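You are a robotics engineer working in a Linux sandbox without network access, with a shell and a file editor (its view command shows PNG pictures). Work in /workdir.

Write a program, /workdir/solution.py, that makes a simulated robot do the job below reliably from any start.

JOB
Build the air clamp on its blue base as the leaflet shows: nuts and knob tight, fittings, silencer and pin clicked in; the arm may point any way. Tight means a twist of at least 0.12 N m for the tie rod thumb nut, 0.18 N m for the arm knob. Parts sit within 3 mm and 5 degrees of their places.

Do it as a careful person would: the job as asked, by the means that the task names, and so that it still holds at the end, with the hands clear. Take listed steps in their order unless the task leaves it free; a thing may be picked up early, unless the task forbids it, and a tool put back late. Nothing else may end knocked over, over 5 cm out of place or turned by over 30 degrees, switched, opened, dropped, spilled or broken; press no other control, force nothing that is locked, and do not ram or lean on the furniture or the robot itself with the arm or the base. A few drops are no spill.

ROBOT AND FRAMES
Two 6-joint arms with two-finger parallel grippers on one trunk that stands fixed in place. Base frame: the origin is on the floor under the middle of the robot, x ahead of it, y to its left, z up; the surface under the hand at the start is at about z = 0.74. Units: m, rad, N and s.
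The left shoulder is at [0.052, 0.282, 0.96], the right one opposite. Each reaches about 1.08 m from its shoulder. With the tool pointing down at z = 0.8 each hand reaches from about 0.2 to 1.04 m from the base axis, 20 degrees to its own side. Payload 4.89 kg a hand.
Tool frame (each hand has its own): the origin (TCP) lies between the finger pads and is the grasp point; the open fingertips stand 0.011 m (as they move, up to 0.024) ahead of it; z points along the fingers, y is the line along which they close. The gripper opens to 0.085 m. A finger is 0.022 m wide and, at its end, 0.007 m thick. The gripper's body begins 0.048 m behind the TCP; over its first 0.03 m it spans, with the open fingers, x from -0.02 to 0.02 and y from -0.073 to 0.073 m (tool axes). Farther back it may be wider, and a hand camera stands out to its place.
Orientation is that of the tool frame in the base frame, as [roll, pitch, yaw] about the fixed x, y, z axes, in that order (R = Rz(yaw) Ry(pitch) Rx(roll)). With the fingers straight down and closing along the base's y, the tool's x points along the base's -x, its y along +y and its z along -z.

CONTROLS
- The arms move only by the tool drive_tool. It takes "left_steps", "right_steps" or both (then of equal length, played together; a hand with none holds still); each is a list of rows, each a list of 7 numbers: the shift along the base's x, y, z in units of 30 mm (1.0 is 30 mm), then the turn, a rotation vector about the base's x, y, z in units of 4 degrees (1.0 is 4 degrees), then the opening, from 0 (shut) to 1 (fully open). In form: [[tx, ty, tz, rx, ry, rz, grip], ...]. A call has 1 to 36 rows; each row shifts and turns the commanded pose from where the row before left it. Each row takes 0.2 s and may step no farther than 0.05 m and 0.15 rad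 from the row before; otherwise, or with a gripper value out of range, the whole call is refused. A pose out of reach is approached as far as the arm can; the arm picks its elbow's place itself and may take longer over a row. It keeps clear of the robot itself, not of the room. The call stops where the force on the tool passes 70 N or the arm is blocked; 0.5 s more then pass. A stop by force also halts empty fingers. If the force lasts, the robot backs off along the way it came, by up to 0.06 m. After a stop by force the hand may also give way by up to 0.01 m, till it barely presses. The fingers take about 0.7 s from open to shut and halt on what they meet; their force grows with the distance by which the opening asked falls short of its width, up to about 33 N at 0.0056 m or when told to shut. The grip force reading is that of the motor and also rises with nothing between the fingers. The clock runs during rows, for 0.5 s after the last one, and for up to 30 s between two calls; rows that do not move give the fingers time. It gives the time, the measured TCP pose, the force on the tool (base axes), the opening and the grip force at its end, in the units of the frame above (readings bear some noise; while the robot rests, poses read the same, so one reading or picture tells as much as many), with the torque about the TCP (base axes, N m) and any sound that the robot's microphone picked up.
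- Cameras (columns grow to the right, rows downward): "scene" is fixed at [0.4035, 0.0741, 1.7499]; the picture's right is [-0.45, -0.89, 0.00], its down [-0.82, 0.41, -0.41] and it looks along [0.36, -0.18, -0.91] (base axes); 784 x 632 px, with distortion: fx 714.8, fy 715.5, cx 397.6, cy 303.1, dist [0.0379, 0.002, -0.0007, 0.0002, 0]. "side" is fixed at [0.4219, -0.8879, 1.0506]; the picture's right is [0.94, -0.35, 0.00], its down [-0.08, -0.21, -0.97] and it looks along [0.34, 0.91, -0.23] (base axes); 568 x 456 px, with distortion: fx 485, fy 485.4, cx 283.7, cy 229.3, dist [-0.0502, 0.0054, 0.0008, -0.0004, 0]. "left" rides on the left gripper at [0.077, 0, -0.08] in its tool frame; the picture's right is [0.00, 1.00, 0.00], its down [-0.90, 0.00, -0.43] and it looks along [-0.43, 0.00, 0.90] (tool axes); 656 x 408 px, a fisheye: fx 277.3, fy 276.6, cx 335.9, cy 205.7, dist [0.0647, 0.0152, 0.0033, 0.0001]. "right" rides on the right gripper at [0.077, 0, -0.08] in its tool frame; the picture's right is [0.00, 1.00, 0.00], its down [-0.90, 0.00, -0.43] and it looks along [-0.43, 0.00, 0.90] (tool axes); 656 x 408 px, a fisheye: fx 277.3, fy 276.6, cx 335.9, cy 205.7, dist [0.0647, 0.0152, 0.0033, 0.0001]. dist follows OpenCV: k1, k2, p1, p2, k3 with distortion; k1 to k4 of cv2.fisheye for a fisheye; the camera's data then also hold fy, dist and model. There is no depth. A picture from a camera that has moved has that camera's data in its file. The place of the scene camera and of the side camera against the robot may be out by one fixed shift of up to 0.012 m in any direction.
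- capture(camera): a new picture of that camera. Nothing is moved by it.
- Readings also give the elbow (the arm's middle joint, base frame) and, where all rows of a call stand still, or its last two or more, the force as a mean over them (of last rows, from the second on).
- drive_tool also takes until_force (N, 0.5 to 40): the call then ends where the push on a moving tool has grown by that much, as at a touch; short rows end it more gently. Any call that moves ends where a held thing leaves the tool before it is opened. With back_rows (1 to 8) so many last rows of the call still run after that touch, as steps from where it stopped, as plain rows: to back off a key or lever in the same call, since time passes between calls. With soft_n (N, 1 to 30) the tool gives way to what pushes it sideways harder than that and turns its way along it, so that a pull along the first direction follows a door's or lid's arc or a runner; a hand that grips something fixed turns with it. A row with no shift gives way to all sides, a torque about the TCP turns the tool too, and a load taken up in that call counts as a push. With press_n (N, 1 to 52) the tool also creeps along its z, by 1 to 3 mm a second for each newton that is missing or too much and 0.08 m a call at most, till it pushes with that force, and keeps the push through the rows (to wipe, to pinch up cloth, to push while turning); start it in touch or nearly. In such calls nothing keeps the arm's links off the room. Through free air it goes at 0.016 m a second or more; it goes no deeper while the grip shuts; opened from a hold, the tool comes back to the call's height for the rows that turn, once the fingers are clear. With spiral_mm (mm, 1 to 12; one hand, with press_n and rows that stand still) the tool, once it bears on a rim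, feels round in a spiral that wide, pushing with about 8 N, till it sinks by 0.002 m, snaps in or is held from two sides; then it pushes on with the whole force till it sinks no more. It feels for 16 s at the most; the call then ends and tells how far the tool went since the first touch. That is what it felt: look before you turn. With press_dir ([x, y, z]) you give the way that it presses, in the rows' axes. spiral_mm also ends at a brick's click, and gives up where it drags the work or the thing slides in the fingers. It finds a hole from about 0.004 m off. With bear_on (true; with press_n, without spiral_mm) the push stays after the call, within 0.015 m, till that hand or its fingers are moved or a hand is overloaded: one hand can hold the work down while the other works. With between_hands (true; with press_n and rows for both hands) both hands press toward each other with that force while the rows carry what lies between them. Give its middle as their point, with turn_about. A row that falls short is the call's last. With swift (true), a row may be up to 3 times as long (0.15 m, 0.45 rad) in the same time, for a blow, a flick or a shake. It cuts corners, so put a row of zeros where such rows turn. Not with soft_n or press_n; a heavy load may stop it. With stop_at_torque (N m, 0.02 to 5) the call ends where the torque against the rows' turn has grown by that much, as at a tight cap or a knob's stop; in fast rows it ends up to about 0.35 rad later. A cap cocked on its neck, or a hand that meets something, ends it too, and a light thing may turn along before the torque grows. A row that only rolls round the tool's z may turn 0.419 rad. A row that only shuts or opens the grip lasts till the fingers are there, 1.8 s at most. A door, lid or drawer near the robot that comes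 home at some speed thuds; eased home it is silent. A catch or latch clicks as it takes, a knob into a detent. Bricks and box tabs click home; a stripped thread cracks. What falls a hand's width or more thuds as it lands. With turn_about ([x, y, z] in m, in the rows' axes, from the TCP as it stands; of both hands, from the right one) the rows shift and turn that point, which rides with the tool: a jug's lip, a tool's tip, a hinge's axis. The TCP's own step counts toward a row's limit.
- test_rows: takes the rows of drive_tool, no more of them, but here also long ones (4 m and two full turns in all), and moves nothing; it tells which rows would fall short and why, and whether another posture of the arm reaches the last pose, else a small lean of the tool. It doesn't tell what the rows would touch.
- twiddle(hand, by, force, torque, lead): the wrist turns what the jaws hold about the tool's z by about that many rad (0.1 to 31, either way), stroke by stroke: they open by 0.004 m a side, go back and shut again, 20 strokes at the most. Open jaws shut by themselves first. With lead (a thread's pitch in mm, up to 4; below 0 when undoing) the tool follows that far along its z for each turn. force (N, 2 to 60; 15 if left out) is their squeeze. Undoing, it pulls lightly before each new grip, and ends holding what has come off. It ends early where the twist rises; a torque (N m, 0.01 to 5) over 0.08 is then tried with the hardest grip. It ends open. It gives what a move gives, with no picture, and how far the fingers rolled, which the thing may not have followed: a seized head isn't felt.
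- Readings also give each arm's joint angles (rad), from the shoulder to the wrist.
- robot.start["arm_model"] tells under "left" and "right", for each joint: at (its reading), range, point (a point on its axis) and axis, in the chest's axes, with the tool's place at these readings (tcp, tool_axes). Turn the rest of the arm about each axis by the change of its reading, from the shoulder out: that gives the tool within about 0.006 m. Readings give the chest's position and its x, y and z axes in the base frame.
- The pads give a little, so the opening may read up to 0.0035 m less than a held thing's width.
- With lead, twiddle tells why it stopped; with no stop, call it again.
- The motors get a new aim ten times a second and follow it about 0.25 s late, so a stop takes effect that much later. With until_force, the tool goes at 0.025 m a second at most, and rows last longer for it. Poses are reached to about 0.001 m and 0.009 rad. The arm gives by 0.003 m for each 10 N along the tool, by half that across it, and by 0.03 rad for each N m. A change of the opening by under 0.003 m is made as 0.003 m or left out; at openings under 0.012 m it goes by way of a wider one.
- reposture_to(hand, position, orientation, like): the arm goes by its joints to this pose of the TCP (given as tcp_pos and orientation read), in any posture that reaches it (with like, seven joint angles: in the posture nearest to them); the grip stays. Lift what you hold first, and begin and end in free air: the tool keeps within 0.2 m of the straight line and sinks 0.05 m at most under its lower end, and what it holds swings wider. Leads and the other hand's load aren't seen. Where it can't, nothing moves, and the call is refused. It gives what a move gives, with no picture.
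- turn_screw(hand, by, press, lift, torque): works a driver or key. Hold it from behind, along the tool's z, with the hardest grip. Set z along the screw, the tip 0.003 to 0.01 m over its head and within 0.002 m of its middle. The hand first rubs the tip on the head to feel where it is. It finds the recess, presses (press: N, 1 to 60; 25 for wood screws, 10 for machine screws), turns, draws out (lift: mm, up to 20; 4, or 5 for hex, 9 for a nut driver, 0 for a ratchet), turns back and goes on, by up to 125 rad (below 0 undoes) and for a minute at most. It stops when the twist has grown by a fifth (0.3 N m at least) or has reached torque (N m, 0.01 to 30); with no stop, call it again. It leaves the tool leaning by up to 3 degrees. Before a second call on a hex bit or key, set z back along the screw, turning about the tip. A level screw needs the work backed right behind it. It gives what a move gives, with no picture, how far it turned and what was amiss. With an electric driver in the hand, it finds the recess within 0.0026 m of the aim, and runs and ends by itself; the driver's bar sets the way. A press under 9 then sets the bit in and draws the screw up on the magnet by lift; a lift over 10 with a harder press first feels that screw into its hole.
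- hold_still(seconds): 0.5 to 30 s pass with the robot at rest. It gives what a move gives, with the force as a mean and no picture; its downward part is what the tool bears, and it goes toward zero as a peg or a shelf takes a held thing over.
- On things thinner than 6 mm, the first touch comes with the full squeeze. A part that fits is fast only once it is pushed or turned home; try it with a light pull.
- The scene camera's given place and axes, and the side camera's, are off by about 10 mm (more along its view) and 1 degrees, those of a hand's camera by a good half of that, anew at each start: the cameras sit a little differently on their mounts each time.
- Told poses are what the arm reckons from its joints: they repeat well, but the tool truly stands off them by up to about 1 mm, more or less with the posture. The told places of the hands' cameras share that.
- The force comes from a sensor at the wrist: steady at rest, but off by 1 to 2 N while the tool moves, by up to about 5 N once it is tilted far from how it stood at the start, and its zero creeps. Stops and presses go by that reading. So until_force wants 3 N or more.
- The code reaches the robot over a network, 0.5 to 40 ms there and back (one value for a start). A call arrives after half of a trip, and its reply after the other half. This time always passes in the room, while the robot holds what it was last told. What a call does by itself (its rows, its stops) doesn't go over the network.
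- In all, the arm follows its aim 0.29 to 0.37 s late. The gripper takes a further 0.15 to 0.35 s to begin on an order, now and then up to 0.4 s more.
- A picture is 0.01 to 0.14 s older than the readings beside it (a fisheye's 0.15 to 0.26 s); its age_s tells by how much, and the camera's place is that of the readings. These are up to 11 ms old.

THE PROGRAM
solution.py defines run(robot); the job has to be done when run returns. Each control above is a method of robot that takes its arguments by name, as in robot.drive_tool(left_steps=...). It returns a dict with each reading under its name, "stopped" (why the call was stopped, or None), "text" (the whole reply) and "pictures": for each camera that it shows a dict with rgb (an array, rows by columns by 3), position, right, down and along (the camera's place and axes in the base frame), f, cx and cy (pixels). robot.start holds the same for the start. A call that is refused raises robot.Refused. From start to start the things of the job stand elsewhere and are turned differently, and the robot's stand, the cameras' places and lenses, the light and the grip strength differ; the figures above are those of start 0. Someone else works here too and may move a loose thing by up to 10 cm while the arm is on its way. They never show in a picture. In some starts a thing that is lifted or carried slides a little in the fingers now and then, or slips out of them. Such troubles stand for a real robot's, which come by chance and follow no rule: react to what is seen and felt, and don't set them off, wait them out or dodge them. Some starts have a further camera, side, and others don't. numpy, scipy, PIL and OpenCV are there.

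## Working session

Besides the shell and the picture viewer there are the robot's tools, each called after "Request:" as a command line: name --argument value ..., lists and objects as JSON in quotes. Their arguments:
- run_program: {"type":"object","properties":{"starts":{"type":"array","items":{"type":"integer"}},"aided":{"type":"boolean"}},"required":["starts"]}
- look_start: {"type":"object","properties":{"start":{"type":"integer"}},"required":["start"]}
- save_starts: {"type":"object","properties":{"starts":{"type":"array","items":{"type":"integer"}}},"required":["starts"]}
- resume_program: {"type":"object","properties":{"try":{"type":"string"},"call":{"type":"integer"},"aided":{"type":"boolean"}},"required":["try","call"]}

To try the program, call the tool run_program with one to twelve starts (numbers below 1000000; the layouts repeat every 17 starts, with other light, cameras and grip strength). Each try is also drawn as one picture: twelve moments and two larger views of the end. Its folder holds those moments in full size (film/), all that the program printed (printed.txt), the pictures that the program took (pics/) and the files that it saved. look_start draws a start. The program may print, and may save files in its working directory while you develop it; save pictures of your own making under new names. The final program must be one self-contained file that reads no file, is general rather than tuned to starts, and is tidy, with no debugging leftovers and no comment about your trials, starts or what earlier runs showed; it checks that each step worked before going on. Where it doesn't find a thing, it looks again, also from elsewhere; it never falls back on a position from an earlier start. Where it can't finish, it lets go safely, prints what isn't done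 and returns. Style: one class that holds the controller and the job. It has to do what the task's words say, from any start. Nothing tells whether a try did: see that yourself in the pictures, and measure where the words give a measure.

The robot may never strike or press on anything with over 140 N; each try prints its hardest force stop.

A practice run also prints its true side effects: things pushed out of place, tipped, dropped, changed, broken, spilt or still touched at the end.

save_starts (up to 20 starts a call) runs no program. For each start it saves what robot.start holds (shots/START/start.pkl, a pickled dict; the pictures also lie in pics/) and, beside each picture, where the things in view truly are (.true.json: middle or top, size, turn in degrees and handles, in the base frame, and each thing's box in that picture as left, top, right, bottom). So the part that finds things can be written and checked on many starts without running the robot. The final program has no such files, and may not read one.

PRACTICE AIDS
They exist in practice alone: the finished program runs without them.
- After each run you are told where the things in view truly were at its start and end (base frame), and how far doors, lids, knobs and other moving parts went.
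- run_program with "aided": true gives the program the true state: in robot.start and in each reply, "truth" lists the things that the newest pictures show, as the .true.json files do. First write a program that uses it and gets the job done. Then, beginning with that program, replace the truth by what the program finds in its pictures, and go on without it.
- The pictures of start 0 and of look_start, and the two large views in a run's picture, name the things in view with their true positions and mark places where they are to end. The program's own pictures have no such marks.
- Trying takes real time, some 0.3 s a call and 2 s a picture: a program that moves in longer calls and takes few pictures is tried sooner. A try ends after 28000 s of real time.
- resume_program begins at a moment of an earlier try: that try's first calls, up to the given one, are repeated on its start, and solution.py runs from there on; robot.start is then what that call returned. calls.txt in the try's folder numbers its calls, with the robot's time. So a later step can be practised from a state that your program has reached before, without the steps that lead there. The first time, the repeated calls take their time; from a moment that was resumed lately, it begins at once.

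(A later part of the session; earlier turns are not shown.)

Request:
run_program --starts '[76,77,78,80,81,82,83,84,85,86,87,88]' --aided true

```text
start 76: the program ran to its end; ended at 4028 s after 1494 calls; force stops 0; side effects: none; picture: runs/046_start76/film.png
truly, at the start (base frame, m): cylinder gasket middle [0.818, 0.342, 0.755], turned -92.0 degrees; cylinder gasket middle [0.903, 0.345, 0.755], turned -90.0 degrees; buffer ring middle [0.754, 0.306, 0.744], turned -149.0 degrees; buffer ring middle [0.681, 0.334, 0.744], turned 150.0 degrees; cylinder barrel middle [0.933, 0.192, 0.765], turned 26.0 degrees; piston rod middle [0.721, 0.485, 0.8], turned 15.0 degrees; piston ring middle [0.797, 0.493, 0.744], turned 37.0 degrees; cylinder head middle [0.781, 0.185, 0.749], turned -165.0 degrees; rod bush middle [0.857, -0.348, 0.752], turned -58.0 degrees; rod wiper middle [0.798, -0.156, 0.744], turned 39.0 degrees; clamp arm middle [0.678, 0.182, 0.747], turned -63.0 degrees; tie rod thumb nut middle [0.874, -0.289, 0.751], turned -89.0 degrees; tie rod thumb nut middle [0.942, -0.068, 0.751], turned -91.0 degrees; tie rod thumb nut middle [0.978, -0.285, 0.751], turned -165.0 degrees; tie rod thumb nut middle [0.767, -0.217, 0.751], turned -17.0 degrees; arm knob middle [0.762, -0.436, 0.749], turned -136.0 degrees
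truly, at the end (base frame, m): cylinder gasket middle [0.864, 0.039, 0.767], turned 89.0 degrees; cylinder gasket middle [0.864, 0.039, 0.82], turned -90.0 degrees; buffer ring middle [0.864, 0.039, 0.77], turned 136.0 degrees; buffer ring middle [0.865, 0.039, 0.8], turned 135.0 degrees; cylinder barrel middle [0.864, 0.039, 0.794], turned -90.0 degrees; piston rod middle [0.864, 0.039, 0.834], turned 125.0 degrees; piston ring middle [0.864, 0.039, 0.792], turned 29.0 degrees; cylinder head middle [0.864, 0.039, 0.831], turned 89.0 degrees; rod bush middle [0.864, 0.039, 0.836], turned -22.0 degrees; rod wiper middle [0.864, 0.039, 0.852], turned 55.0 degrees; clamp arm middle [0.678, 0.182, 0.747], turned -63.0 degrees; tie rod thumb nut middle [0.845, 0.004, 0.851], turned -67.0 degrees; tie rod thumb nut middle [0.902, 0.03, 0.761], turned -117.0 degrees; tie rod thumb nut middle [0.883, 0.003, 0.851], turned -114.0 degrees; tie rod thumb nut middle [0.883, 0.075, 0.851], turned -158.0 degrees; arm knob middle [0.762, -0.436, 0.749], turned -136.0 degrees
3 121 TROUBLE the piston rod slipped out of the fingers
3 163 TROUBLE the piston rod is not where it was
7 244 TROUBLE the head slipped out of the fingers
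10 308 TROUBLE the nut slipped out of the fingers
11 377 TROUBLE the nut slipped out of the fingers
12 466 TROUBLE the nut is not on its thread
12 541 TROUBLE the nut was not found
12 659 TROUBLE the nut is upside down
13 750 TROUBLE the fingers missed the nut
13 832 TROUBLE the nut was not found
13 914 TROUBLE the nut was not found
13 997 TROUBLE the nut was not found
13 1079 TROUBLE the nut was not found
13 1174 TROUBLE the nut was not found
13 1250 TROUBLE the nut was not found
13 1339 TROUBLE the nut was not found
13 1415 TROUBLE the nut was not found
13 1491 TROUBLE the nut was not found
Stopped, as the nut was not found. Not done: nut, arm, knob, silencer, fitting, fitting, pin
calls 1494 real 4827 cpu 1063

start 77: the program ran to its end; ended at 3636 s after 1203 calls; force stops 0; side effects: none; picture: runs/046_start77/film.png
truly, at the start (base frame, m): cylinder gasket middle [0.814, 0.348, 0.755], turned -89.0 degrees; cylinder gasket middle [0.894, 0.344, 0.755], turned -84.0 degrees; buffer ring middle [0.782, 0.272, 0.744], turned -90.0 degrees; buffer ring middle [0.75, 0.453, 0.744], turned 58.0 degrees; cylinder barrel middle [0.696, 0.166, 0.765], turned -82.0 degrees; piston rod middle [0.644, 0.058, 0.8], turned -75.0 degrees; piston ring middle [0.702, 0.292, 0.744], turned 142.0 degrees; cylinder head middle [0.913, 0.191, 0.749], turned 134.0 degrees; rod bush middle [0.868, -0.264, 0.752], turned 121.0 degrees; rod wiper middle [0.797, -0.309, 0.744], turned 99.0 degrees; clamp arm middle [0.661, -0.089, 0.747], turned -63.0 degrees; tie rod thumb nut middle [0.824, 0.213, 0.751], turned -168.0 degrees; tie rod thumb nut middle [1.054, -0.184, 0.751], turned -3.0 degrees; tie rod thumb nut middle [0.824, -0.159, 0.751],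 turned 105.0 degrees; tie rod thumb nut middle [1.05, -0.227, 0.751], turned 68.0 degrees; arm knob middle [0.701, 0.011, 0.749], turned 166.0 degrees
truly, at the end (base frame, m): cylinder gasket middle [0.864, 0.04, 0.82], turned 90.0 degrees; cylinder gasket middle [0.864, 0.04, 0.767], turned 90.0 degrees; buffer ring middle [0.864, 0.039, 0.8], turned -180.0 degrees; buffer ring middle [0.864, 0.04, 0.77], turned -30.0 degrees; cylinder barrel middle [0.864, 0.04, 0.794], turned -90.0 degrees; piston rod middle [0.864, 0.039, 0.834], turned -101.0 degrees; cylinder head middle [0.864, 0.039, 0.831], turned 90.0 degrees; rod bush middle [0.864, 0.04, 0.836], turned 165.0 degrees; rod wiper middle [0.864, 0.04, 0.852], turned 135.0 degrees; clamp arm middle [0.762, -0.004, 0.751], turned -118.0 degrees; tie rod thumb nut middle [0.883, 0.004, 0.851], turned 141.0 degrees; tie rod thumb nut middle [0.845, 0.076, 0.851], turned -24.0 degrees; tie rod thumb nut middle [0.845, 0.004, 0.851], turned 102.0 degrees; tie rod thumb nut middle [0.883, 0.076, 0.851], turned 95.0 degrees; arm knob middle [0.701, 0.011, 0.749], turned 166.0 degrees; pressure pin middle [0.835, -0.095, 0.76], turned 3.0 degrees
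1 94 TROUBLE the gasket slipped out of the fingers
4 151 TROUBLE the fingers missed the piston ring
6 192 TROUBLE the fingers met something over the gasket
8 242 TROUBLE the bush slipped out of the fingers
14 508 TROUBLE the arm slipped out of the fingers
14 608 TROUBLE the fingers missed the arm
14 701 TROUBLE the arm was not found
14 768 TROUBLE the fingers missed the arm
14 880 TROUBLE the fingers missed the arm
14 913 TROUBLE the fingers missed the arm
14 986 TROUBLE the fingers missed the arm
14 1057 TROUBLE the fingers met something over the arm
14 1128 TROUBLE the fingers met something over the arm
14 1200 TROUBLE the fingers missed the arm
Stopped, as the fingers missed the arm. Not done: arm, knob, silencer, fitting, fitting, pin
calls 1203 real 4856 cpu 1355

start 78: the program ran to its end; ended at 2690 s after 1071 calls; force stops 0; side effects: none; picture: runs/046_start78/film.png
truly, at the start (base frame, m): cylinder gasket middle [0.815, 0.295, 0.755], turned -90.0 degrees; cylinder gasket middle [0.907, 0.292, 0.755], turned -87.0 degrees; buffer ring middle [0.649, 0.344, 0.744], turned -34.0 degrees; buffer ring middle [0.715, 0.332, 0.744], turned -72.0 degrees; cylinder barrel middle [0.853, 0.117, 0.765], turned 21.0 degrees; piston rod middle [0.694, 0.269, 0.8], turned -162.0 degrees; piston ring middle [0.738, 0.017, 0.744], turned -116.0 degrees; cylinder head middle [0.742, 0.443, 0.749], turned -11.0 degrees; rod bush middle [0.872, -0.143, 0.752], turned -33.0 degrees; rod wiper middle [0.679, 0.038, 0.744], turned -83.0 degrees; clamp arm middle [0.657, -0.105, 0.747], turned 148.0 degrees; tie rod thumb nut middle [0.956, -0.348, 0.751], turned -172.0 degrees; tie rod thumb nut middle [0.975, -0.077, 0.751], turned -32.0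 degrees; tie rod thumb nut middle [0.655, -0.269, 0.751], turned 155.0 degrees; tie rod thumb nut middle [0.92, -0.233, 0.751], turned -156.0 degrees; arm knob middle [0.814, -0.209, 0.749], turned 163.0 degrees
truly, at the end (base frame, m): cylinder gasket middle [0.864, -0.011, 0.82], turned -90.0 degrees; cylinder gasket middle [0.864, -0.01, 0.767], turned -90.0 degrees; buffer ring middle [0.864, -0.01, 0.77], turned -129.0 degrees; buffer ring middle [0.864, -0.011, 0.8], turned 178.0 degrees; cylinder barrel middle [0.864, -0.011, 0.794], turned -90.0 degrees; piston rod middle [0.864, -0.011, 0.834], turned 91.0 degrees; piston ring middle [0.865, -0.012, 0.792], turned 156.0 degrees; cylinder head middle [0.864, -0.011, 0.831], turned -90.0 degrees; rod bush middle [0.864, -0.011, 0.836], turned -23.0 degrees; rod wiper middle [0.864, -0.01, 0.852], turned -105.0 degrees; clamp arm middle [0.861, 0.018, 0.875], turned 97.0 degrees; tie rod thumb nut middle [0.883, 0.025, 0.851], turned -159.0 degrees; tie rod thumb nut middle [0.845, 0.026, 0.851], turned -52.0 degrees; tie rod thumb nut middle [0.845, -0.046, 0.851], turned 172.0 degrees; tie rod thumb nut middle [0.883, -0.047, 0.851], turned 153.0 degrees; arm knob middle [0.864, -0.01, 0.891], turned 58.0 degrees
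3 121 TROUBLE the piston rod slipped out of the fingers
7 188 TROUBLE the head is not where it was
17 603 TROUBLE the fitting slipped out of the fingers
18 703 TROUBLE the fitting slipped out of the fingers
19 859 TROUBLE the pin slipped out of the fingers
19 916 TROUBLE the pin is not where it was
19 1002 TROUBLE the pin is not where it was
The air clamp is built.
calls 1071 real 3811 cpu 638

start 80: the program ran to its end; ended at 1540 s after 683 calls; force stops 0; side effects: none; picture: runs/046_start80/film.png
truly, at the start (base frame, m): cylinder gasket middle [0.819, 0.197, 0.755], turned -92.0 degrees; cylinder gasket middle [0.906, 0.196, 0.755], turned -90.0 degrees; buffer ring middle [0.856, -0.261, 0.744], turned -110.0 degrees; buffer ring middle [0.655, -0.129, 0.744], turned -124.0 degrees; cylinder barrel middle [0.948, 0.062, 0.765], turned 14.0 degrees; piston rod middle [0.664, 0.05, 0.8], turned -68.0 degrees; piston ring middle [0.778, 0.329, 0.744], turned -19.0 degrees; cylinder head middle [0.824, 0.051, 0.749], turned 72.0 degrees; rod bush middle [0.63, -0.183, 0.752], turned 81.0 degrees; rod wiper middle [0.818, -0.401, 0.744], turned -121.0 degrees; clamp arm middle [0.708, -0.212, 0.747], turned -23.0 degrees; tie rod thumb nut middle [0.73, -0.095, 0.751], turned -100.0 degrees; tie rod thumb nut middle [0.727, 0.076, 0.751], turned -3.0 degrees; tie rod thumb nut middle [0.891, -0.381, 0.751], turned -68.0 degrees; tie rod thumb nut middle [0.952, -0.148, 0.751], turned -102.0 degrees; arm knob middle [0.644, -0.338, 0.749], turned 156.0 degrees
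truly, at the end (base frame, m): cylinder gasket middle [0.864, -0.11, 0.767], turned -90.0 degrees; cylinder gasket middle [0.864, -0.11, 0.82], turned -90.0 degrees; buffer ring middle [0.863, -0.11, 0.8], turned -93.0 degrees; buffer ring middle [0.864, -0.111, 0.77], turned -63.0 degrees; cylinder barrel middle [0.864, -0.11, 0.794], turned 89.0 degrees; piston rod middle [0.863, -0.11, 0.834], turned -89.0 degrees; piston ring middle [0.863, -0.111, 0.792], turned -52.0 degrees; cylinder head middle [0.864, -0.11, 0.831], turned 90.0 degrees; rod bush middle [0.863, -0.11, 0.836], turned 78.0 degrees; rod wiper middle [0.863, -0.11, 0.852], turned -93.0 degrees; clamp arm middle [0.86, -0.081, 0.875], turned 97.0 degrees; tie rod thumb nut middle [0.845, -0.146, 0.851], turned -98.0 degrees; tie rod thumb nut middle [0.883, -0.146, 0.851], turned -81.0 degrees; tie rod thumb nut middle [0.883, -0.074, 0.851], turned -56.0 degrees; tie rod thumb nut middle [0.845, -0.074, 0.851], turned 31.0 degrees; arm knob middle [0.863, -0.11, 0.891], turned 67.0 degrees
15 453 TROUBLE the knob slipped out of the fingers
16 542 TROUBLE the silencer slipped out of the fingers
The air clamp is built.
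calls 683 real 2218 cpu 159

start 81: the program ran to its end; ended at 2477 s after 1034 calls; force stops 0; side effects: none; picture: runs/046_start81/film.png
truly, at the start (base frame, m): cylinder gasket middle [0.825, 0.345, 0.755], turned -89.0 degrees; cylinder gasket middle [0.903, 0.344, 0.755], turned -98.0 degrees; buffer ring middle [0.971, 0.082, 0.744], turned -105.0 degrees; buffer ring middle [0.808, 0.47, 0.744], turned -161.0 degrees; cylinder barrel middle [0.897, 0.193, 0.765], turned 167.0 degrees; piston rod middle [0.801, -0.143, 0.8], turned -130.0 degrees; piston ring middle [0.758, 0.223, 0.744], turned 112.0 degrees; cylinder head middle [0.656, 0.317, 0.749], turned 46.0 degrees; rod bush middle [0.659, -0.278, 0.752], turned -54.0 degrees; rod wiper middle [0.851, -0.277, 0.744], turned -27.0 degrees; clamp arm middle [0.651, 0.0, 0.747], turned -10.0 degrees; tie rod thumb nut middle [0.95, 0.131, 0.751], turned -173.0 degrees; tie rod thumb nut middle [0.67, -0.19, 0.751], turned -2.0 degrees; tie rod thumb nut middle [0.909, -0.066, 0.751], turned 161.0 degrees; tie rod thumb nut middle [0.898, -0.183, 0.751], turned 115.0 degrees; arm knob middle [0.864, -0.119, 0.749], turned -63.0 degrees
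truly, at the end (base frame, m): cylinder gasket middle [0.864, 0.04, 0.82], turned -90.0 degrees; cylinder gasket middle [0.864, 0.039, 0.767], turned 90.0 degrees; buffer ring middle [0.864, 0.04, 0.8], turned -17.0 degrees; buffer ring middle [0.864, 0.04, 0.77], turned 108.0 degrees; cylinder barrel middle [0.864, 0.04, 0.794], turned 90.0 degrees; piston rod middle [0.864, 0.04, 0.834], turned -108.0 degrees; piston ring middle [0.864, 0.04, 0.792], turned 107.0 degrees; cylinder head middle [0.865, 0.04, 0.831], turned -90.0 degrees; rod bush middle [0.864, 0.04, 0.836], turned -169.0 degrees; rod wiper middle [0.864, 0.039, 0.852], turned -61.0 degrees; clamp arm middle [0.858, 0.011, 0.875], turned -102.0 degrees; tie rod thumb nut middle [0.883, 0.076, 0.851], turned -155.0 degrees; tie rod thumb nut middle [0.845, 0.076, 0.851], turned -43.0 degrees; tie rod thumb nut middle [0.883, 0.004, 0.851], turned 145.0 degrees; tie rod thumb nut middle [0.845, 0.004, 0.851], turned 130.0 degrees; arm knob middle [0.864, 0.039, 0.891], turned -174.0 degrees
5 151 TROUBLE the buffer ring slipped out of the fingers
5 157 TROUBLE the left hand has no free way
8 220 TROUBLE the bush slipped out of the fingers
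8 241 TROUBLE the fingers met something over the bush
9 309 TROUBLE the wiper slipped out of the fingers
10 340 TROUBLE the nut slipped out of the fingers
11 411 TROUBLE the nut slipped out of the fingers
12 489 TROUBLE the nut slipped out of the fingers
13 569 TROUBLE the nut slipped out of the fingers
13 586 TROUBLE the nut slipped out of the fingers
13 711 TROUBLE the nut is upside down
19 997 TROUBLE the pin slipped out of the fingers
The air clamp is built.
calls 1034 real 3520 cpu 424

start 82: the program ran to its end; ended at 2331 s after 1001 calls; force stops 0; side effects: none; picture: runs/046_start82/film.png
truly, at the start (base frame, m): cylinder gasket middle [0.817, 0.24, 0.755], turned -93.0 degrees; cylinder gasket middle [0.903, 0.245, 0.755], turned -90.0 degrees; buffer ring middle [0.722, -0.064, 0.744], turned 167.0 degrees; buffer ring middle [0.929, 0.134, 0.744], turned 60.0 degrees; cylinder barrel middle [0.965, -0.072, 0.765], turned 94.0 degrees; piston rod middle [0.669, 0.063, 0.8], turned -124.0 degrees; piston ring middle [0.717, 0.235, 0.744], turned -3.0 degrees; cylinder head middle [0.825, 0.086, 0.749], turned 88.0 degrees; rod bush middle [0.755, -0.115, 0.752], turned -85.0 degrees; rod wiper middle [0.837, -0.167, 0.744], turned -43.0 degrees; clamp arm middle [0.667, -0.37, 0.747], turned -37.0 degrees; tie rod thumb nut middle [0.727, 0.031, 0.751], turned -119.0 degrees; tie rod thumb nut middle [0.754, -0.02, 0.751], turned 81.0 degrees; tie rod thumb nut middle [0.815, -0.344, 0.751], turned -78.0 degrees; tie rod thumb nut middle [0.664, -0.23, 0.751], turned -56.0 degrees; arm knob middle [0.78, -0.266, 0.749], turned 48.0 degrees
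truly, at the end (base frame, m): cylinder gasket middle [0.864, -0.061, 0.82], turned -90.0 degrees; cylinder gasket middle [0.864, -0.06, 0.767], turned -90.0 degrees; buffer ring middle [0.864, -0.061, 0.77], turned -135.0 degrees; buffer ring middle [0.864, -0.061, 0.8], turned 1.0 degrees; cylinder barrel middle [0.864, -0.06, 0.794], turned -90.0 degrees; piston rod middle [0.864, -0.06, 0.834], turned -178.0 degrees; piston ring middle [0.864, -0.061, 0.792], turned -83.0 degrees; cylinder head middle [0.864, -0.061, 0.831], turned 89.0 degrees; rod bush middle [0.864, -0.06, 0.836], turned -80.0 degrees; rod wiper middle [0.864, -0.06, 0.852], turned -10.0 degrees; clamp arm middle [0.86, -0.031, 0.875], turned 98.0 degrees; tie rod thumb nut middle [0.883, -0.096, 0.851], turned 169.0 degrees; tie rod thumb nut middle [0.845, -0.096, 0.851], turned 67.0 degrees; tie rod thumb nut middle [0.845, -0.024, 0.851], turned 138.0 degrees; tie rod thumb nut middle [0.883, -0.024, 0.851], turned 7.0 degrees; arm knob middle [0.864, -0.059, 0.891], turned -64.0 degrees
3 138 TROUBLE the piston rod slipped out of the fingers
10 255 TROUBLE the nut slipped out of the fingers
10 278 TROUBLE the nut slipped out of the fingers
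11 361 TROUBLE the nut slipped out of the fingers
12 442 TROUBLE the nut slipped out of the fingers
13 537 TROUBLE the nut is upside down
14 651 TROUBLE the arm slipped out of the fingers
16 767 TROUBLE the silencer slipped out of the fingers
19 882 TROUBLE the pin slipped out of the fingers
19 911 TROUBLE the pin slipped out of the fingers
19 941 TROUBLE the pin slipped out of the fingers
The air clamp is built.
calls 1001 real 3314 cpu 381

start 83: the program ran to its end; ended at 1812 s after 751 calls; force stops 0; side effects: none; picture: runs/046_start83/film.png
truly, at the start (base frame, m): cylinder gasket middle [0.81, 0.35, 0.755], turned -88.0 degrees; cylinder gasket middle [0.9, 0.347, 0.755], turned -95.0 degrees; buffer ring middle [0.935, 0.277, 0.744], turned -116.0 degrees; buffer ring middle [0.71, 0.355, 0.744], turned 111.0 degrees; cylinder barrel middle [0.855, 0.193, 0.765], turned 170.0 degrees; piston rod middle [0.97, 0.214, 0.8], turned 14.0 degrees; piston ring middle [0.737, 0.285, 0.744], turned -86.0 degrees; cylinder head middle [0.683, 0.134, 0.749], turned 90.0 degrees; rod bush middle [0.802, -0.11, 0.752], turned -155.0 degrees; rod wiper middle [0.879, -0.176, 0.744], turned -29.0 degrees; clamp arm middle [0.638, -0.194, 0.747], turned -105.0 degrees; tie rod thumb nut middle [0.823, -0.157, 0.751], turned 162.0 degrees; tie rod thumb nut middle [0.966, -0.158, 0.751], turned 27.0 degrees; tie rod thumb nut middle [0.949, -0.002, 0.751], turned 165.0 degrees; tie rod thumb nut middle [0.871, -0.324, 0.751], turned 31.0 degrees; arm knob middle [0.984, -0.05, 0.749], turned -82.0 degrees
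truly, at the end (base frame, m): cylinder gasket middle [0.864, 0.039, 0.82], turned -91.0 degrees; cylinder gasket middle [0.864, 0.039, 0.767], turned 90.0 degrees; buffer ring middle [0.864, 0.039, 0.8], turned 180.0 degrees; buffer ring middle [0.864, 0.039, 0.77], turned 32.0 degrees; cylinder barrel middle [0.864, 0.039, 0.794], turned 89.0 degrees; piston rod middle [0.864, 0.039, 0.834], turned -19.0 degrees; piston ring middle [0.864, 0.039, 0.792], turned -150.0 degrees; cylinder head middle [0.864, 0.039, 0.831], turned 89.0 degrees; rod bush middle [0.864, 0.039, 0.836], turned -138.0 degrees; rod wiper middle [0.864, 0.039, 0.852], turned -4.0 degrees; clamp arm middle [0.857, 0.011, 0.875], turned -103.0 degrees; tie rod thumb nut middle [0.882, 0.003, 0.851], turned 158.0 degrees; tie rod thumb nut middle [0.883, 0.075, 0.851], turned 25.0 degrees; tie rod thumb nut middle [0.845, 0.076, 0.851], turned 40.0 degrees; tie rod thumb nut middle [0.844, 0.004, 0.851], turned 39.0 degrees; arm knob middle [0.864, 0.039, 0.891], turned 40.0 degrees
3 127 TROUBLE the piston rod slipped out of the fingers
15 499 TROUBLE the knob slipped out of the fingers
16 653 TROUBLE the silencer slipped out of the fingers
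16 663 TROUBLE the left hand has no free way
16 673 TROUBLE the left hand has no free way
16 683 TROUBLE the left hand has no free way
16 693 TROUBLE the left hand has no free way
16 703 TROUBLE the left hand has no free way
16 713 TROUBLE the left hand has no free way
16 723 TROUBLE the left hand has no free way
16 733 TROUBLE the left hand has no free way
16 748 TROUBLE the left hand has no free way
Stopped, as the left hand has no free way. Not done: silencer, fitting, fitting, pin
calls 751 real 2494 cpu 243

start 84: the program ran to its end; ended at 1883 s after 834 calls; force stops 0; side effects: none; picture: runs/046_start84/film.png
truly, at the start (base frame, m): cylinder gasket middle [0.815, 0.201, 0.755], turned -89.0 degrees; cylinder gasket middle [0.903, 0.195, 0.755], turned -90.0 degrees; buffer ring middle [0.625, 0.072, 0.744], turned -47.0 degrees; buffer ring middle [0.773, 0.11, 0.744], turned -84.0 degrees; cylinder barrel middle [0.727, 0.006, 0.765], turned 91.0 degrees; piston rod middle [0.639, -0.03, 0.8], turned 77.0 degrees; piston ring middle [0.755, 0.281, 0.744], turned -92.0 degrees; cylinder head middle [0.866, 0.057, 0.749], turned -120.0 degrees; rod bush middle [0.986, -0.048, 0.752], turned -53.0 degrees; rod wiper middle [0.72, -0.237, 0.744], turned 101.0 degrees; clamp arm middle [0.66, -0.298, 0.747], turned -67.0 degrees; tie rod thumb nut middle [0.808, -0.28, 0.751], turned 47.0 degrees; tie rod thumb nut middle [0.863, -0.308, 0.751], turned 141.0 degrees; tie rod thumb nut middle [0.719, -0.545, 0.751], turned 62.0 degrees; tie rod thumb nut middle [0.882, -0.469, 0.751], turned 102.0 degrees; arm knob middle [0.738, -0.173, 0.749], turned 52.0 degrees
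truly, at the end (base frame, m): cylinder gasket middle [0.864, -0.111, 0.767], turned -90.0 degrees; cylinder gasket middle [0.864, -0.11, 0.82], turned -90.0 degrees; buffer ring middle [0.864, -0.111, 0.77], turned -17.0 degrees; buffer ring middle [0.864, -0.111, 0.8], turned -180.0 degrees; cylinder barrel middle [0.865, -0.11, 0.794], turned 90.0 degrees; piston rod middle [0.864, -0.11, 0.834], turned 2.0 degrees; piston ring middle [0.865, -0.11, 0.792], turned 173.0 degrees; cylinder head middle [0.864, -0.111, 0.831], turned -90.0 degrees; rod bush middle [0.864, -0.111, 0.836], turned -25.0 degrees; rod wiper middle [0.864, -0.11, 0.852], turned 115.0 degrees; clamp arm middle [0.861, -0.081, 0.875], turned 97.0 degrees; tie rod thumb nut middle [0.845, -0.146, 0.851], turned 62.0 degrees; tie rod thumb nut middle [0.883, -0.074, 0.851], turned 168.0 degrees; tie rod thumb nut middle [0.845, -0.074, 0.851], turned -2.0 degrees; tie rod thumb nut middle [0.883, -0.146, 0.851], turned 65.0 degrees; arm knob middle [0.864, -0.11, 0.891], turned -74.0 degrees
11 298 TROUBLE the nut slipped out of the fingers
13 421 TROUBLE the nut slipped out of the fingers
13 540 TROUBLE the nut is upside down
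The air clamp is built.
calls 834 real 2770 cpu 243

start 85: the program ran to its end; ended at 4139 s after 1516 calls; force stops 0; side effects: none; picture: runs/046_start85/film.png
truly, at the start (base frame, m): cylinder gasket middle [0.825, 0.246, 0.755], turned -92.0 degrees; cylinder gasket middle [0.903, 0.245, 0.755], turned -90.0 degrees; buffer ring middle [0.736, 0.09, 0.744], turned -37.0 degrees; buffer ring middle [0.63, 0.153, 0.744], turned 147.0 degrees; cylinder barrel middle [0.958, 0.075, 0.765], turned 2.0 degrees; piston rod middle [0.707, 0.226, 0.8], turned -149.0 degrees; piston ring middle [0.706, 0.35, 0.744], turned -165.0 degrees; cylinder head middle [0.853, 0.108, 0.749], turned -98.0 degrees; rod bush middle [0.664, -0.24, 0.752], turned 20.0 degrees; rod wiper middle [0.987, -0.031, 0.744], turned -34.0 degrees; clamp arm middle [0.797, -0.212, 0.747], turned -179.0 degrees; tie rod thumb nut middle [0.931, -0.275, 0.751], turned 171.0 degrees; tie rod thumb nut middle [0.63, -0.3, 0.751], turned 36.0 degrees; tie rod thumb nut middle [0.886, -0.211, 0.751], turned 114.0 degrees; tie rod thumb nut middle [0.663, -0.033, 0.751], turned 170.0 degrees; arm knob middle [0.804, -0.464, 0.749], turned 21.0 degrees
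truly, at the end (base frame, m): cylinder gasket middle [0.865, -0.06, 0.82], turned -90.0 degrees; cylinder gasket middle [0.865, -0.061, 0.767], turned -91.0 degrees; buffer ring middle [0.864, -0.06, 0.77], turned 6.0 degrees; buffer ring middle [0.864, -0.06, 0.8], turned 131.0 degrees; cylinder barrel middle [0.864, -0.061, 0.794], turned -91.0 degrees; piston rod middle [0.864, -0.06, 0.834], turned -179.0 degrees; piston ring middle [0.864, -0.06, 0.792], turned 169.0 degrees; cylinder head middle [0.864, -0.06, 0.831], turned -91.0 degrees; rod bush middle [0.864, -0.06, 0.836], turned 18.0 degrees; rod wiper middle [0.864, -0.06, 0.852], turned 26.0 degrees; clamp arm middle [0.86, -0.031, 0.875], turned 97.0 degrees; tie rod thumb nut middle [0.845, -0.096, 0.851], turned -174.0 degrees; tie rod thumb nut middle [0.883, -0.096, 0.851], turned -13.0 degrees; tie rod thumb nut middle [0.884, -0.024, 0.851], turned 125.0 degrees; tie rod thumb nut middle [0.846, -0.024, 0.851], turned 122.0 degrees; arm knob middle [0.864, -0.06, 0.891], turned -76.0 degrees
8 206 TROUBLE the bush slipped out of the fingers
13 432 TROUBLE the nut slipped out of the fingers
19 672 TROUBLE the pin is not where it was
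19 773 TROUBLE the pin was not found
19 867 TROUBLE the pin was not found
19 961 TROUBLE the pin was not found
19 1049 TROUBLE the pin was not found
19 1143 TROUBLE the pin was not found
19 1243 TROUBLE the pin was not found
19 1337 TROUBLE the pin was not found
19 1419 TROUBLE the pin was not found
19 1513 TROUBLE the pin was not found
Stopped, as the pin was not found. Not done: pin
calls 1516 real 5342 cpu 1045

start 86: the program ran to its end; ended at 1690 s after 736 calls; force stops 0; side effects: none; picture: runs/046_start86/film.png
truly, at the start (base frame, m): cylinder gasket middle [0.815, 0.345, 0.755], turned -90.0 degrees; cylinder gasket middle [0.903, 0.345, 0.755], turned -90.0 degrees; buffer ring middle [0.744, 0.342, 0.744], turned 173.0 degrees; buffer ring middle [0.642, 0.314, 0.744], turned 91.0 degrees; cylinder barrel middle [0.973, 0.146, 0.765], turned -90.0 degrees; piston rod middle [0.71, 0.235, 0.8], turned 62.0 degrees; piston ring middle [0.96, 0.258, 0.744], turned 150.0 degrees; cylinder head middle [0.823, 0.221, 0.749], turned 53.0 degrees; rod bush middle [0.93, -0.118, 0.752], turned 53.0 degrees; rod wiper middle [0.798, -0.091, 0.744], turned 89.0 degrees; clamp arm middle [0.682, 0.107, 0.747], turned 24.0 degrees; tie rod thumb nut middle [0.748, -0.063, 0.751], turned 18.0 degrees; tie rod thumb nut middle [0.668, -0.357, 0.751], turned -120.0 degrees; tie rod thumb nut middle [0.912, -0.2, 0.751], turned -14.0 degrees; tie rod thumb nut middle [0.706, -0.057, 0.751], turned 63.0 degrees; arm knob middle [0.655, -0.07, 0.749], turned -26.0 degrees
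truly, at the end (base frame, m): cylinder gasket middle [0.864, 0.04, 0.767], turned 89.0 degrees; cylinder gasket middle [0.863, 0.04, 0.82], turned -91.0 degrees; buffer ring middle [0.864, 0.04, 0.8], turned 83.0 degrees; buffer ring middle [0.863, 0.04, 0.77], turned -2.0 degrees; cylinder barrel middle [0.864, 0.04, 0.794], turned 89.0 degrees; piston rod middle [0.864, 0.04, 0.834], turned -17.0 degrees; piston ring middle [0.864, 0.041, 0.792], turned 64.0 degrees; cylinder head middle [0.864, 0.039, 0.831], turned -91.0 degrees; rod bush middle [0.864, 0.039, 0.836], turned 77.0 degrees; rod wiper middle [0.864, 0.039, 0.852], turned 129.0 degrees; clamp arm middle [0.858, 0.011, 0.875], turned -102.0 degrees; tie rod thumb nut middle [0.882, 0.003, 0.851], turned 9.0 degrees; tie rod thumb nut middle [0.845, 0.076, 0.851], turned -135.0 degrees; tie rod thumb nut middle [0.883, 0.075, 0.851], turned -12.0 degrees; tie rod thumb nut middle [0.844, 0.004, 0.851], turned 108.0 degrees; arm knob middle [0.864, 0.039, 0.891], turned -135.0 degrees
2 111 TROUBLE the barrel slipped out of the fingers
2 133 TROUBLE the barrel is not where it was
11 335 TROUBLE the nut slipped out of the fingers
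14 530 TROUBLE the arm slipped out of the fingers
The air clamp is built.
calls 736 real 2455 cpu 195

start 87: the program ran to its end; ended at 2268 s after 902 calls; force stops 0; side effects: ac bush on the floor; picture: runs/046_start87/film.png
truly, at the start (base frame, m): cylinder gasket middle [0.813, 0.197, 0.755], turned -97.0 degrees; cylinder gasket middle [0.906, 0.19, 0.755], turned -94.0 degrees; buffer ring middle [0.715, 0.246, 0.744], turned 103.0 degrees; buffer ring middle [0.736, 0.159, 0.744], turned 39.0 degrees; cylinder barrel middle [1.034, 0.213, 0.765], turned 141.0 degrees; piston rod middle [0.831, -0.005, 0.8], turned 101.0 degrees; piston ring middle [0.686, 0.022, 0.744], turned 178.0 degrees; cylinder head middle [0.65, 0.104, 0.749], turned -174.0 degrees; rod bush middle [0.691, -0.164, 0.752], turned 17.0 degrees; rod wiper middle [0.913, -0.246, 0.744], turned -149.0 degrees; clamp arm middle [0.752, -0.236, 0.747], turned -36.0 degrees; tie rod thumb nut middle [0.836, 0.111, 0.751], turned -7.0 degrees; tie rod thumb nut middle [0.657, -0.205, 0.751], turned -96.0 degrees; tie rod thumb nut middle [0.641, -0.477, 0.751], turned -160.0 degrees; tie rod thumb nut middle [0.907, -0.415, 0.751], turned -85.0 degrees; arm knob middle [0.643, -0.304, 0.749], turned 163.0 degrees
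truly, at the end (base frame, m): cylinder gasket middle [0.864, -0.111, 0.767], turned -90.0 degrees; cylinder gasket middle [0.864, -0.11, 0.82], turned -90.0 degrees; buffer ring middle [0.863, -0.11, 0.8], turned 69.0 degrees; buffer ring middle [0.864, -0.11, 0.77], turned 94.0 degrees; cylinder barrel middle [0.864, -0.11, 0.794], turned 90.0 degrees; piston rod middle [0.863, -0.11, 0.834], turned 101.0 degrees; piston ring middle [0.863, -0.111, 0.792], turned 159.0 degrees; cylinder head middle [0.864, -0.11, 0.831], turned -90.0 degrees; rod bush middle [0.649, -0.372, 0.012], turned 175.0 degrees; rod wiper middle [0.913, -0.246, 0.744], turned -149.0 degrees; clamp arm middle [0.752, -0.236, 0.747], turned -36.0 degrees; tie rod thumb nut middle [0.836, 0.111, 0.751], turned -7.0 degrees; tie rod thumb nut middle [0.657, -0.205, 0.751], turned -96.0 degrees; tie rod thumb nut middle [0.641, -0.477, 0.751], turned -160.0 degrees; tie rod thumb nut middle [0.907, -0.415, 0.751], turned -85.0 degrees; arm knob middle [0.643, -0.304, 0.749], turned 163.0 degrees
6 167 TROUBLE the gasket slipped out of the fingers
8 215 TROUBLE the bush slipped out of the fingers
8 291 TROUBLE the bush was not found
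8 367 TROUBLE the bush was not found
8 443 TROUBLE the bush was not found
8 519 TROUBLE the bush was not found
8 595 TROUBLE the bush was not found
8 671 TROUBLE the bush was not found
8 747 TROUBLE the bush was not found
8 823 TROUBLE the bush was not found
8 899 TROUBLE the bush was not found
Stopped, as the bush was not found. Not done: bush, wiper, nut, nut, nut, nut, arm, knob, silencer, fitting, fitting, pin
calls 902 real 2646 cpu 559

start 88: the program ran to its end; ended at 1790 s after 756 calls; force stops 0; side effects: none; picture: runs/046_start88/film.png
truly, at the start (base frame, m): cylinder gasket middle [0.815, 0.345, 0.755], turned -90.0 degrees; cylinder gasket middle [0.902, 0.34, 0.755], turned -92.0 degrees; buffer ring middle [0.69, 0.363, 0.744], turned -178.0 degrees; buffer ring middle [0.979, 0.41, 0.744], turned -80.0 degrees; cylinder barrel middle [0.943, 0.207, 0.765], turned -169.0 degrees; piston rod middle [0.698, -0.062, 0.8], turned 105.0 degrees; piston ring middle [0.674, 0.25, 0.744], turned 157.0 degrees; cylinder head middle [0.695, 0.137, 0.749], turned -85.0 degrees; rod bush middle [0.843, -0.12, 0.752], turned -52.0 degrees; rod wiper middle [0.657, -0.22, 0.744], turned -26.0 degrees; clamp arm middle [0.891, -0.266, 0.747], turned -147.0 degrees; tie rod thumb nut middle [0.627, -0.045, 0.751], turned -135.0 degrees; tie rod thumb nut middle [0.741, -0.358, 0.751], turned -100.0 degrees; tie rod thumb nut middle [0.703, 0.032, 0.751], turned -167.0 degrees; tie rod thumb nut middle [1.06, -0.235, 0.751], turned -107.0 degrees; arm knob middle [0.665, -0.283, 0.749], turned 58.0 degrees
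truly, at the end (base frame, m): cylinder gasket middle [0.864, 0.039, 0.82], turned -91.0 degrees; cylinder gasket middle [0.864, 0.039, 0.767], turned 90.0 degrees; buffer ring middle [0.864, 0.039, 0.77], turned 104.0 degrees; buffer ring middle [0.864, 0.039, 0.8], turned -96.0 degrees; cylinder barrel middle [0.864, 0.039, 0.794], turned 90.0 degrees; piston rod middle [0.864, 0.039, 0.834], turned 162.0 degrees; piston ring middle [0.864, 0.04, 0.792], turned 133.0 degrees; cylinder head middle [0.864, 0.04, 0.831], turned -90.0 degrees; rod bush middle [0.864, 0.039, 0.836], turned -56.0 degrees; rod wiper middle [0.864, 0.039, 0.852], turned 13.0 degrees; clamp arm middle [0.858, 0.01, 0.875], turned -102.0 degrees; tie rod thumb nut middle [0.845, 0.003, 0.851], turned -90.0 degrees; tie rod thumb nut middle [0.883, 0.075, 0.851], turned -113.0 degrees; tie rod thumb nut middle [0.883, 0.003, 0.851], turned 155.0 degrees; tie rod thumb nut middle [0.845, 0.075, 0.851], turned -131.0 degrees; arm knob middle [0.864, 0.039, 0.891], turned -40.0 degrees
3 125 TROUBLE the piston rod slipped out of the fingers
3 160 TROUBLE the piston rod is not where it was
8 273 TROUBLE the bush is not where it was
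14 557 TROUBLE the arm slipped out of the fingers
The air clamp is built.
calls 756 real 2599 cpu 220
```

```bash
cd /workdir && ls && wc -l src/parts/*.py && cat mk.py && cat lg.sh
```

```text
a1.py
a2.py
a3.py
a4.py
a5.py
a6.py
a7.py
a8.py
a9.py
ba.pkl
cal_all.pkl
cal_l0.pkl
cal_r0.pkl
devbase.py
devfull.py
dims.pkl
dv.py
ed.py
efit.py
events.pkl
fake.py
fallen.pkl
kin.py
layouts.pkl
lg.sh
lib.py
mk.py
mon.sh
mont.py
pics
rect.py
runs
shots
solution.py
src
start0
t1.py
t2.py
t3.py
t4.py
t5.py
t6.py
t7.py
t8.py
u1.py
u2.py
u3.py
u4.py
u5.py
u6.py
u7.py
u8.py
u9.py
v
w1.py
x1.py
x10.py
x2.py
x3.py
x4.py
x5.py
x6.py
x7.py
x8.py
x9.py
y1.py
y2.py
y3.py
y4.py
y5.py
y6.py
z1.py
z10.py
z11.py
z12.py
z2.py
z3.py
z4.py
z5.py
z6.py
z7.py
z8.py
z9.py
  501 src/parts/a_model.py
  162 src/parts/b_init.py
  157 src/parts/c_vision.py
  214 src/parts/d_find.py
  112 src/parts/e_plan.py
  669 src/parts/f_job.py
 1815 total
import sys,glob,re,pickle
src=''.join(open(f).read() for f in sorted(glob.glob('/workdir/src/parts/*.py')))
a=dict(x.split('=') for x in sys.argv[1:] if '=' in x)
if 'final' in sys.argv:
    out=''.join(l for l in src.splitlines(True) if not re.match(r'\s*self\.(note|study|mark)\(',l))
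else:
    res=a.get('resume') and '/workdir/runs/'+a['resume'].split(':')[0]+'/state'+a['resume'].split(':')[1]+'.pkl'
    if res: print('call',pickle.load(open(res,'rb'))['n'])
    out=src+f"\n\nRESUME = {res!r}\nSTOP_AT = {a.get('stop',99)}\nVERBOSE = {a.get('v',0)}\nDROPS = {a.get('drops',0)}\nSEED = {a.get('seed',0)}\n"+open('/workdir/src/dev_tail.py').read()
compile(out,'s','exec'); open('/workdir/solution.py','w').write(out); print(len(out.splitlines()),'lines')
# usage: lg.sh run from to [filter-out regex]
awk -F'[][ ]' -v a=$2 -v b=$3 '$2>=a && $2<=b' runs/$1/log.txt | grep -v "] aim\|${4:-zzzz}" | sed -e "s/'hold': namespace([^)]*), //; s/ r[0-9]*\]/]/; s/  */ /g; s/'cost': (\([0-9.]\{3\}\)[0-9]*)/\1/" | cut -c1-${W:-170}
```

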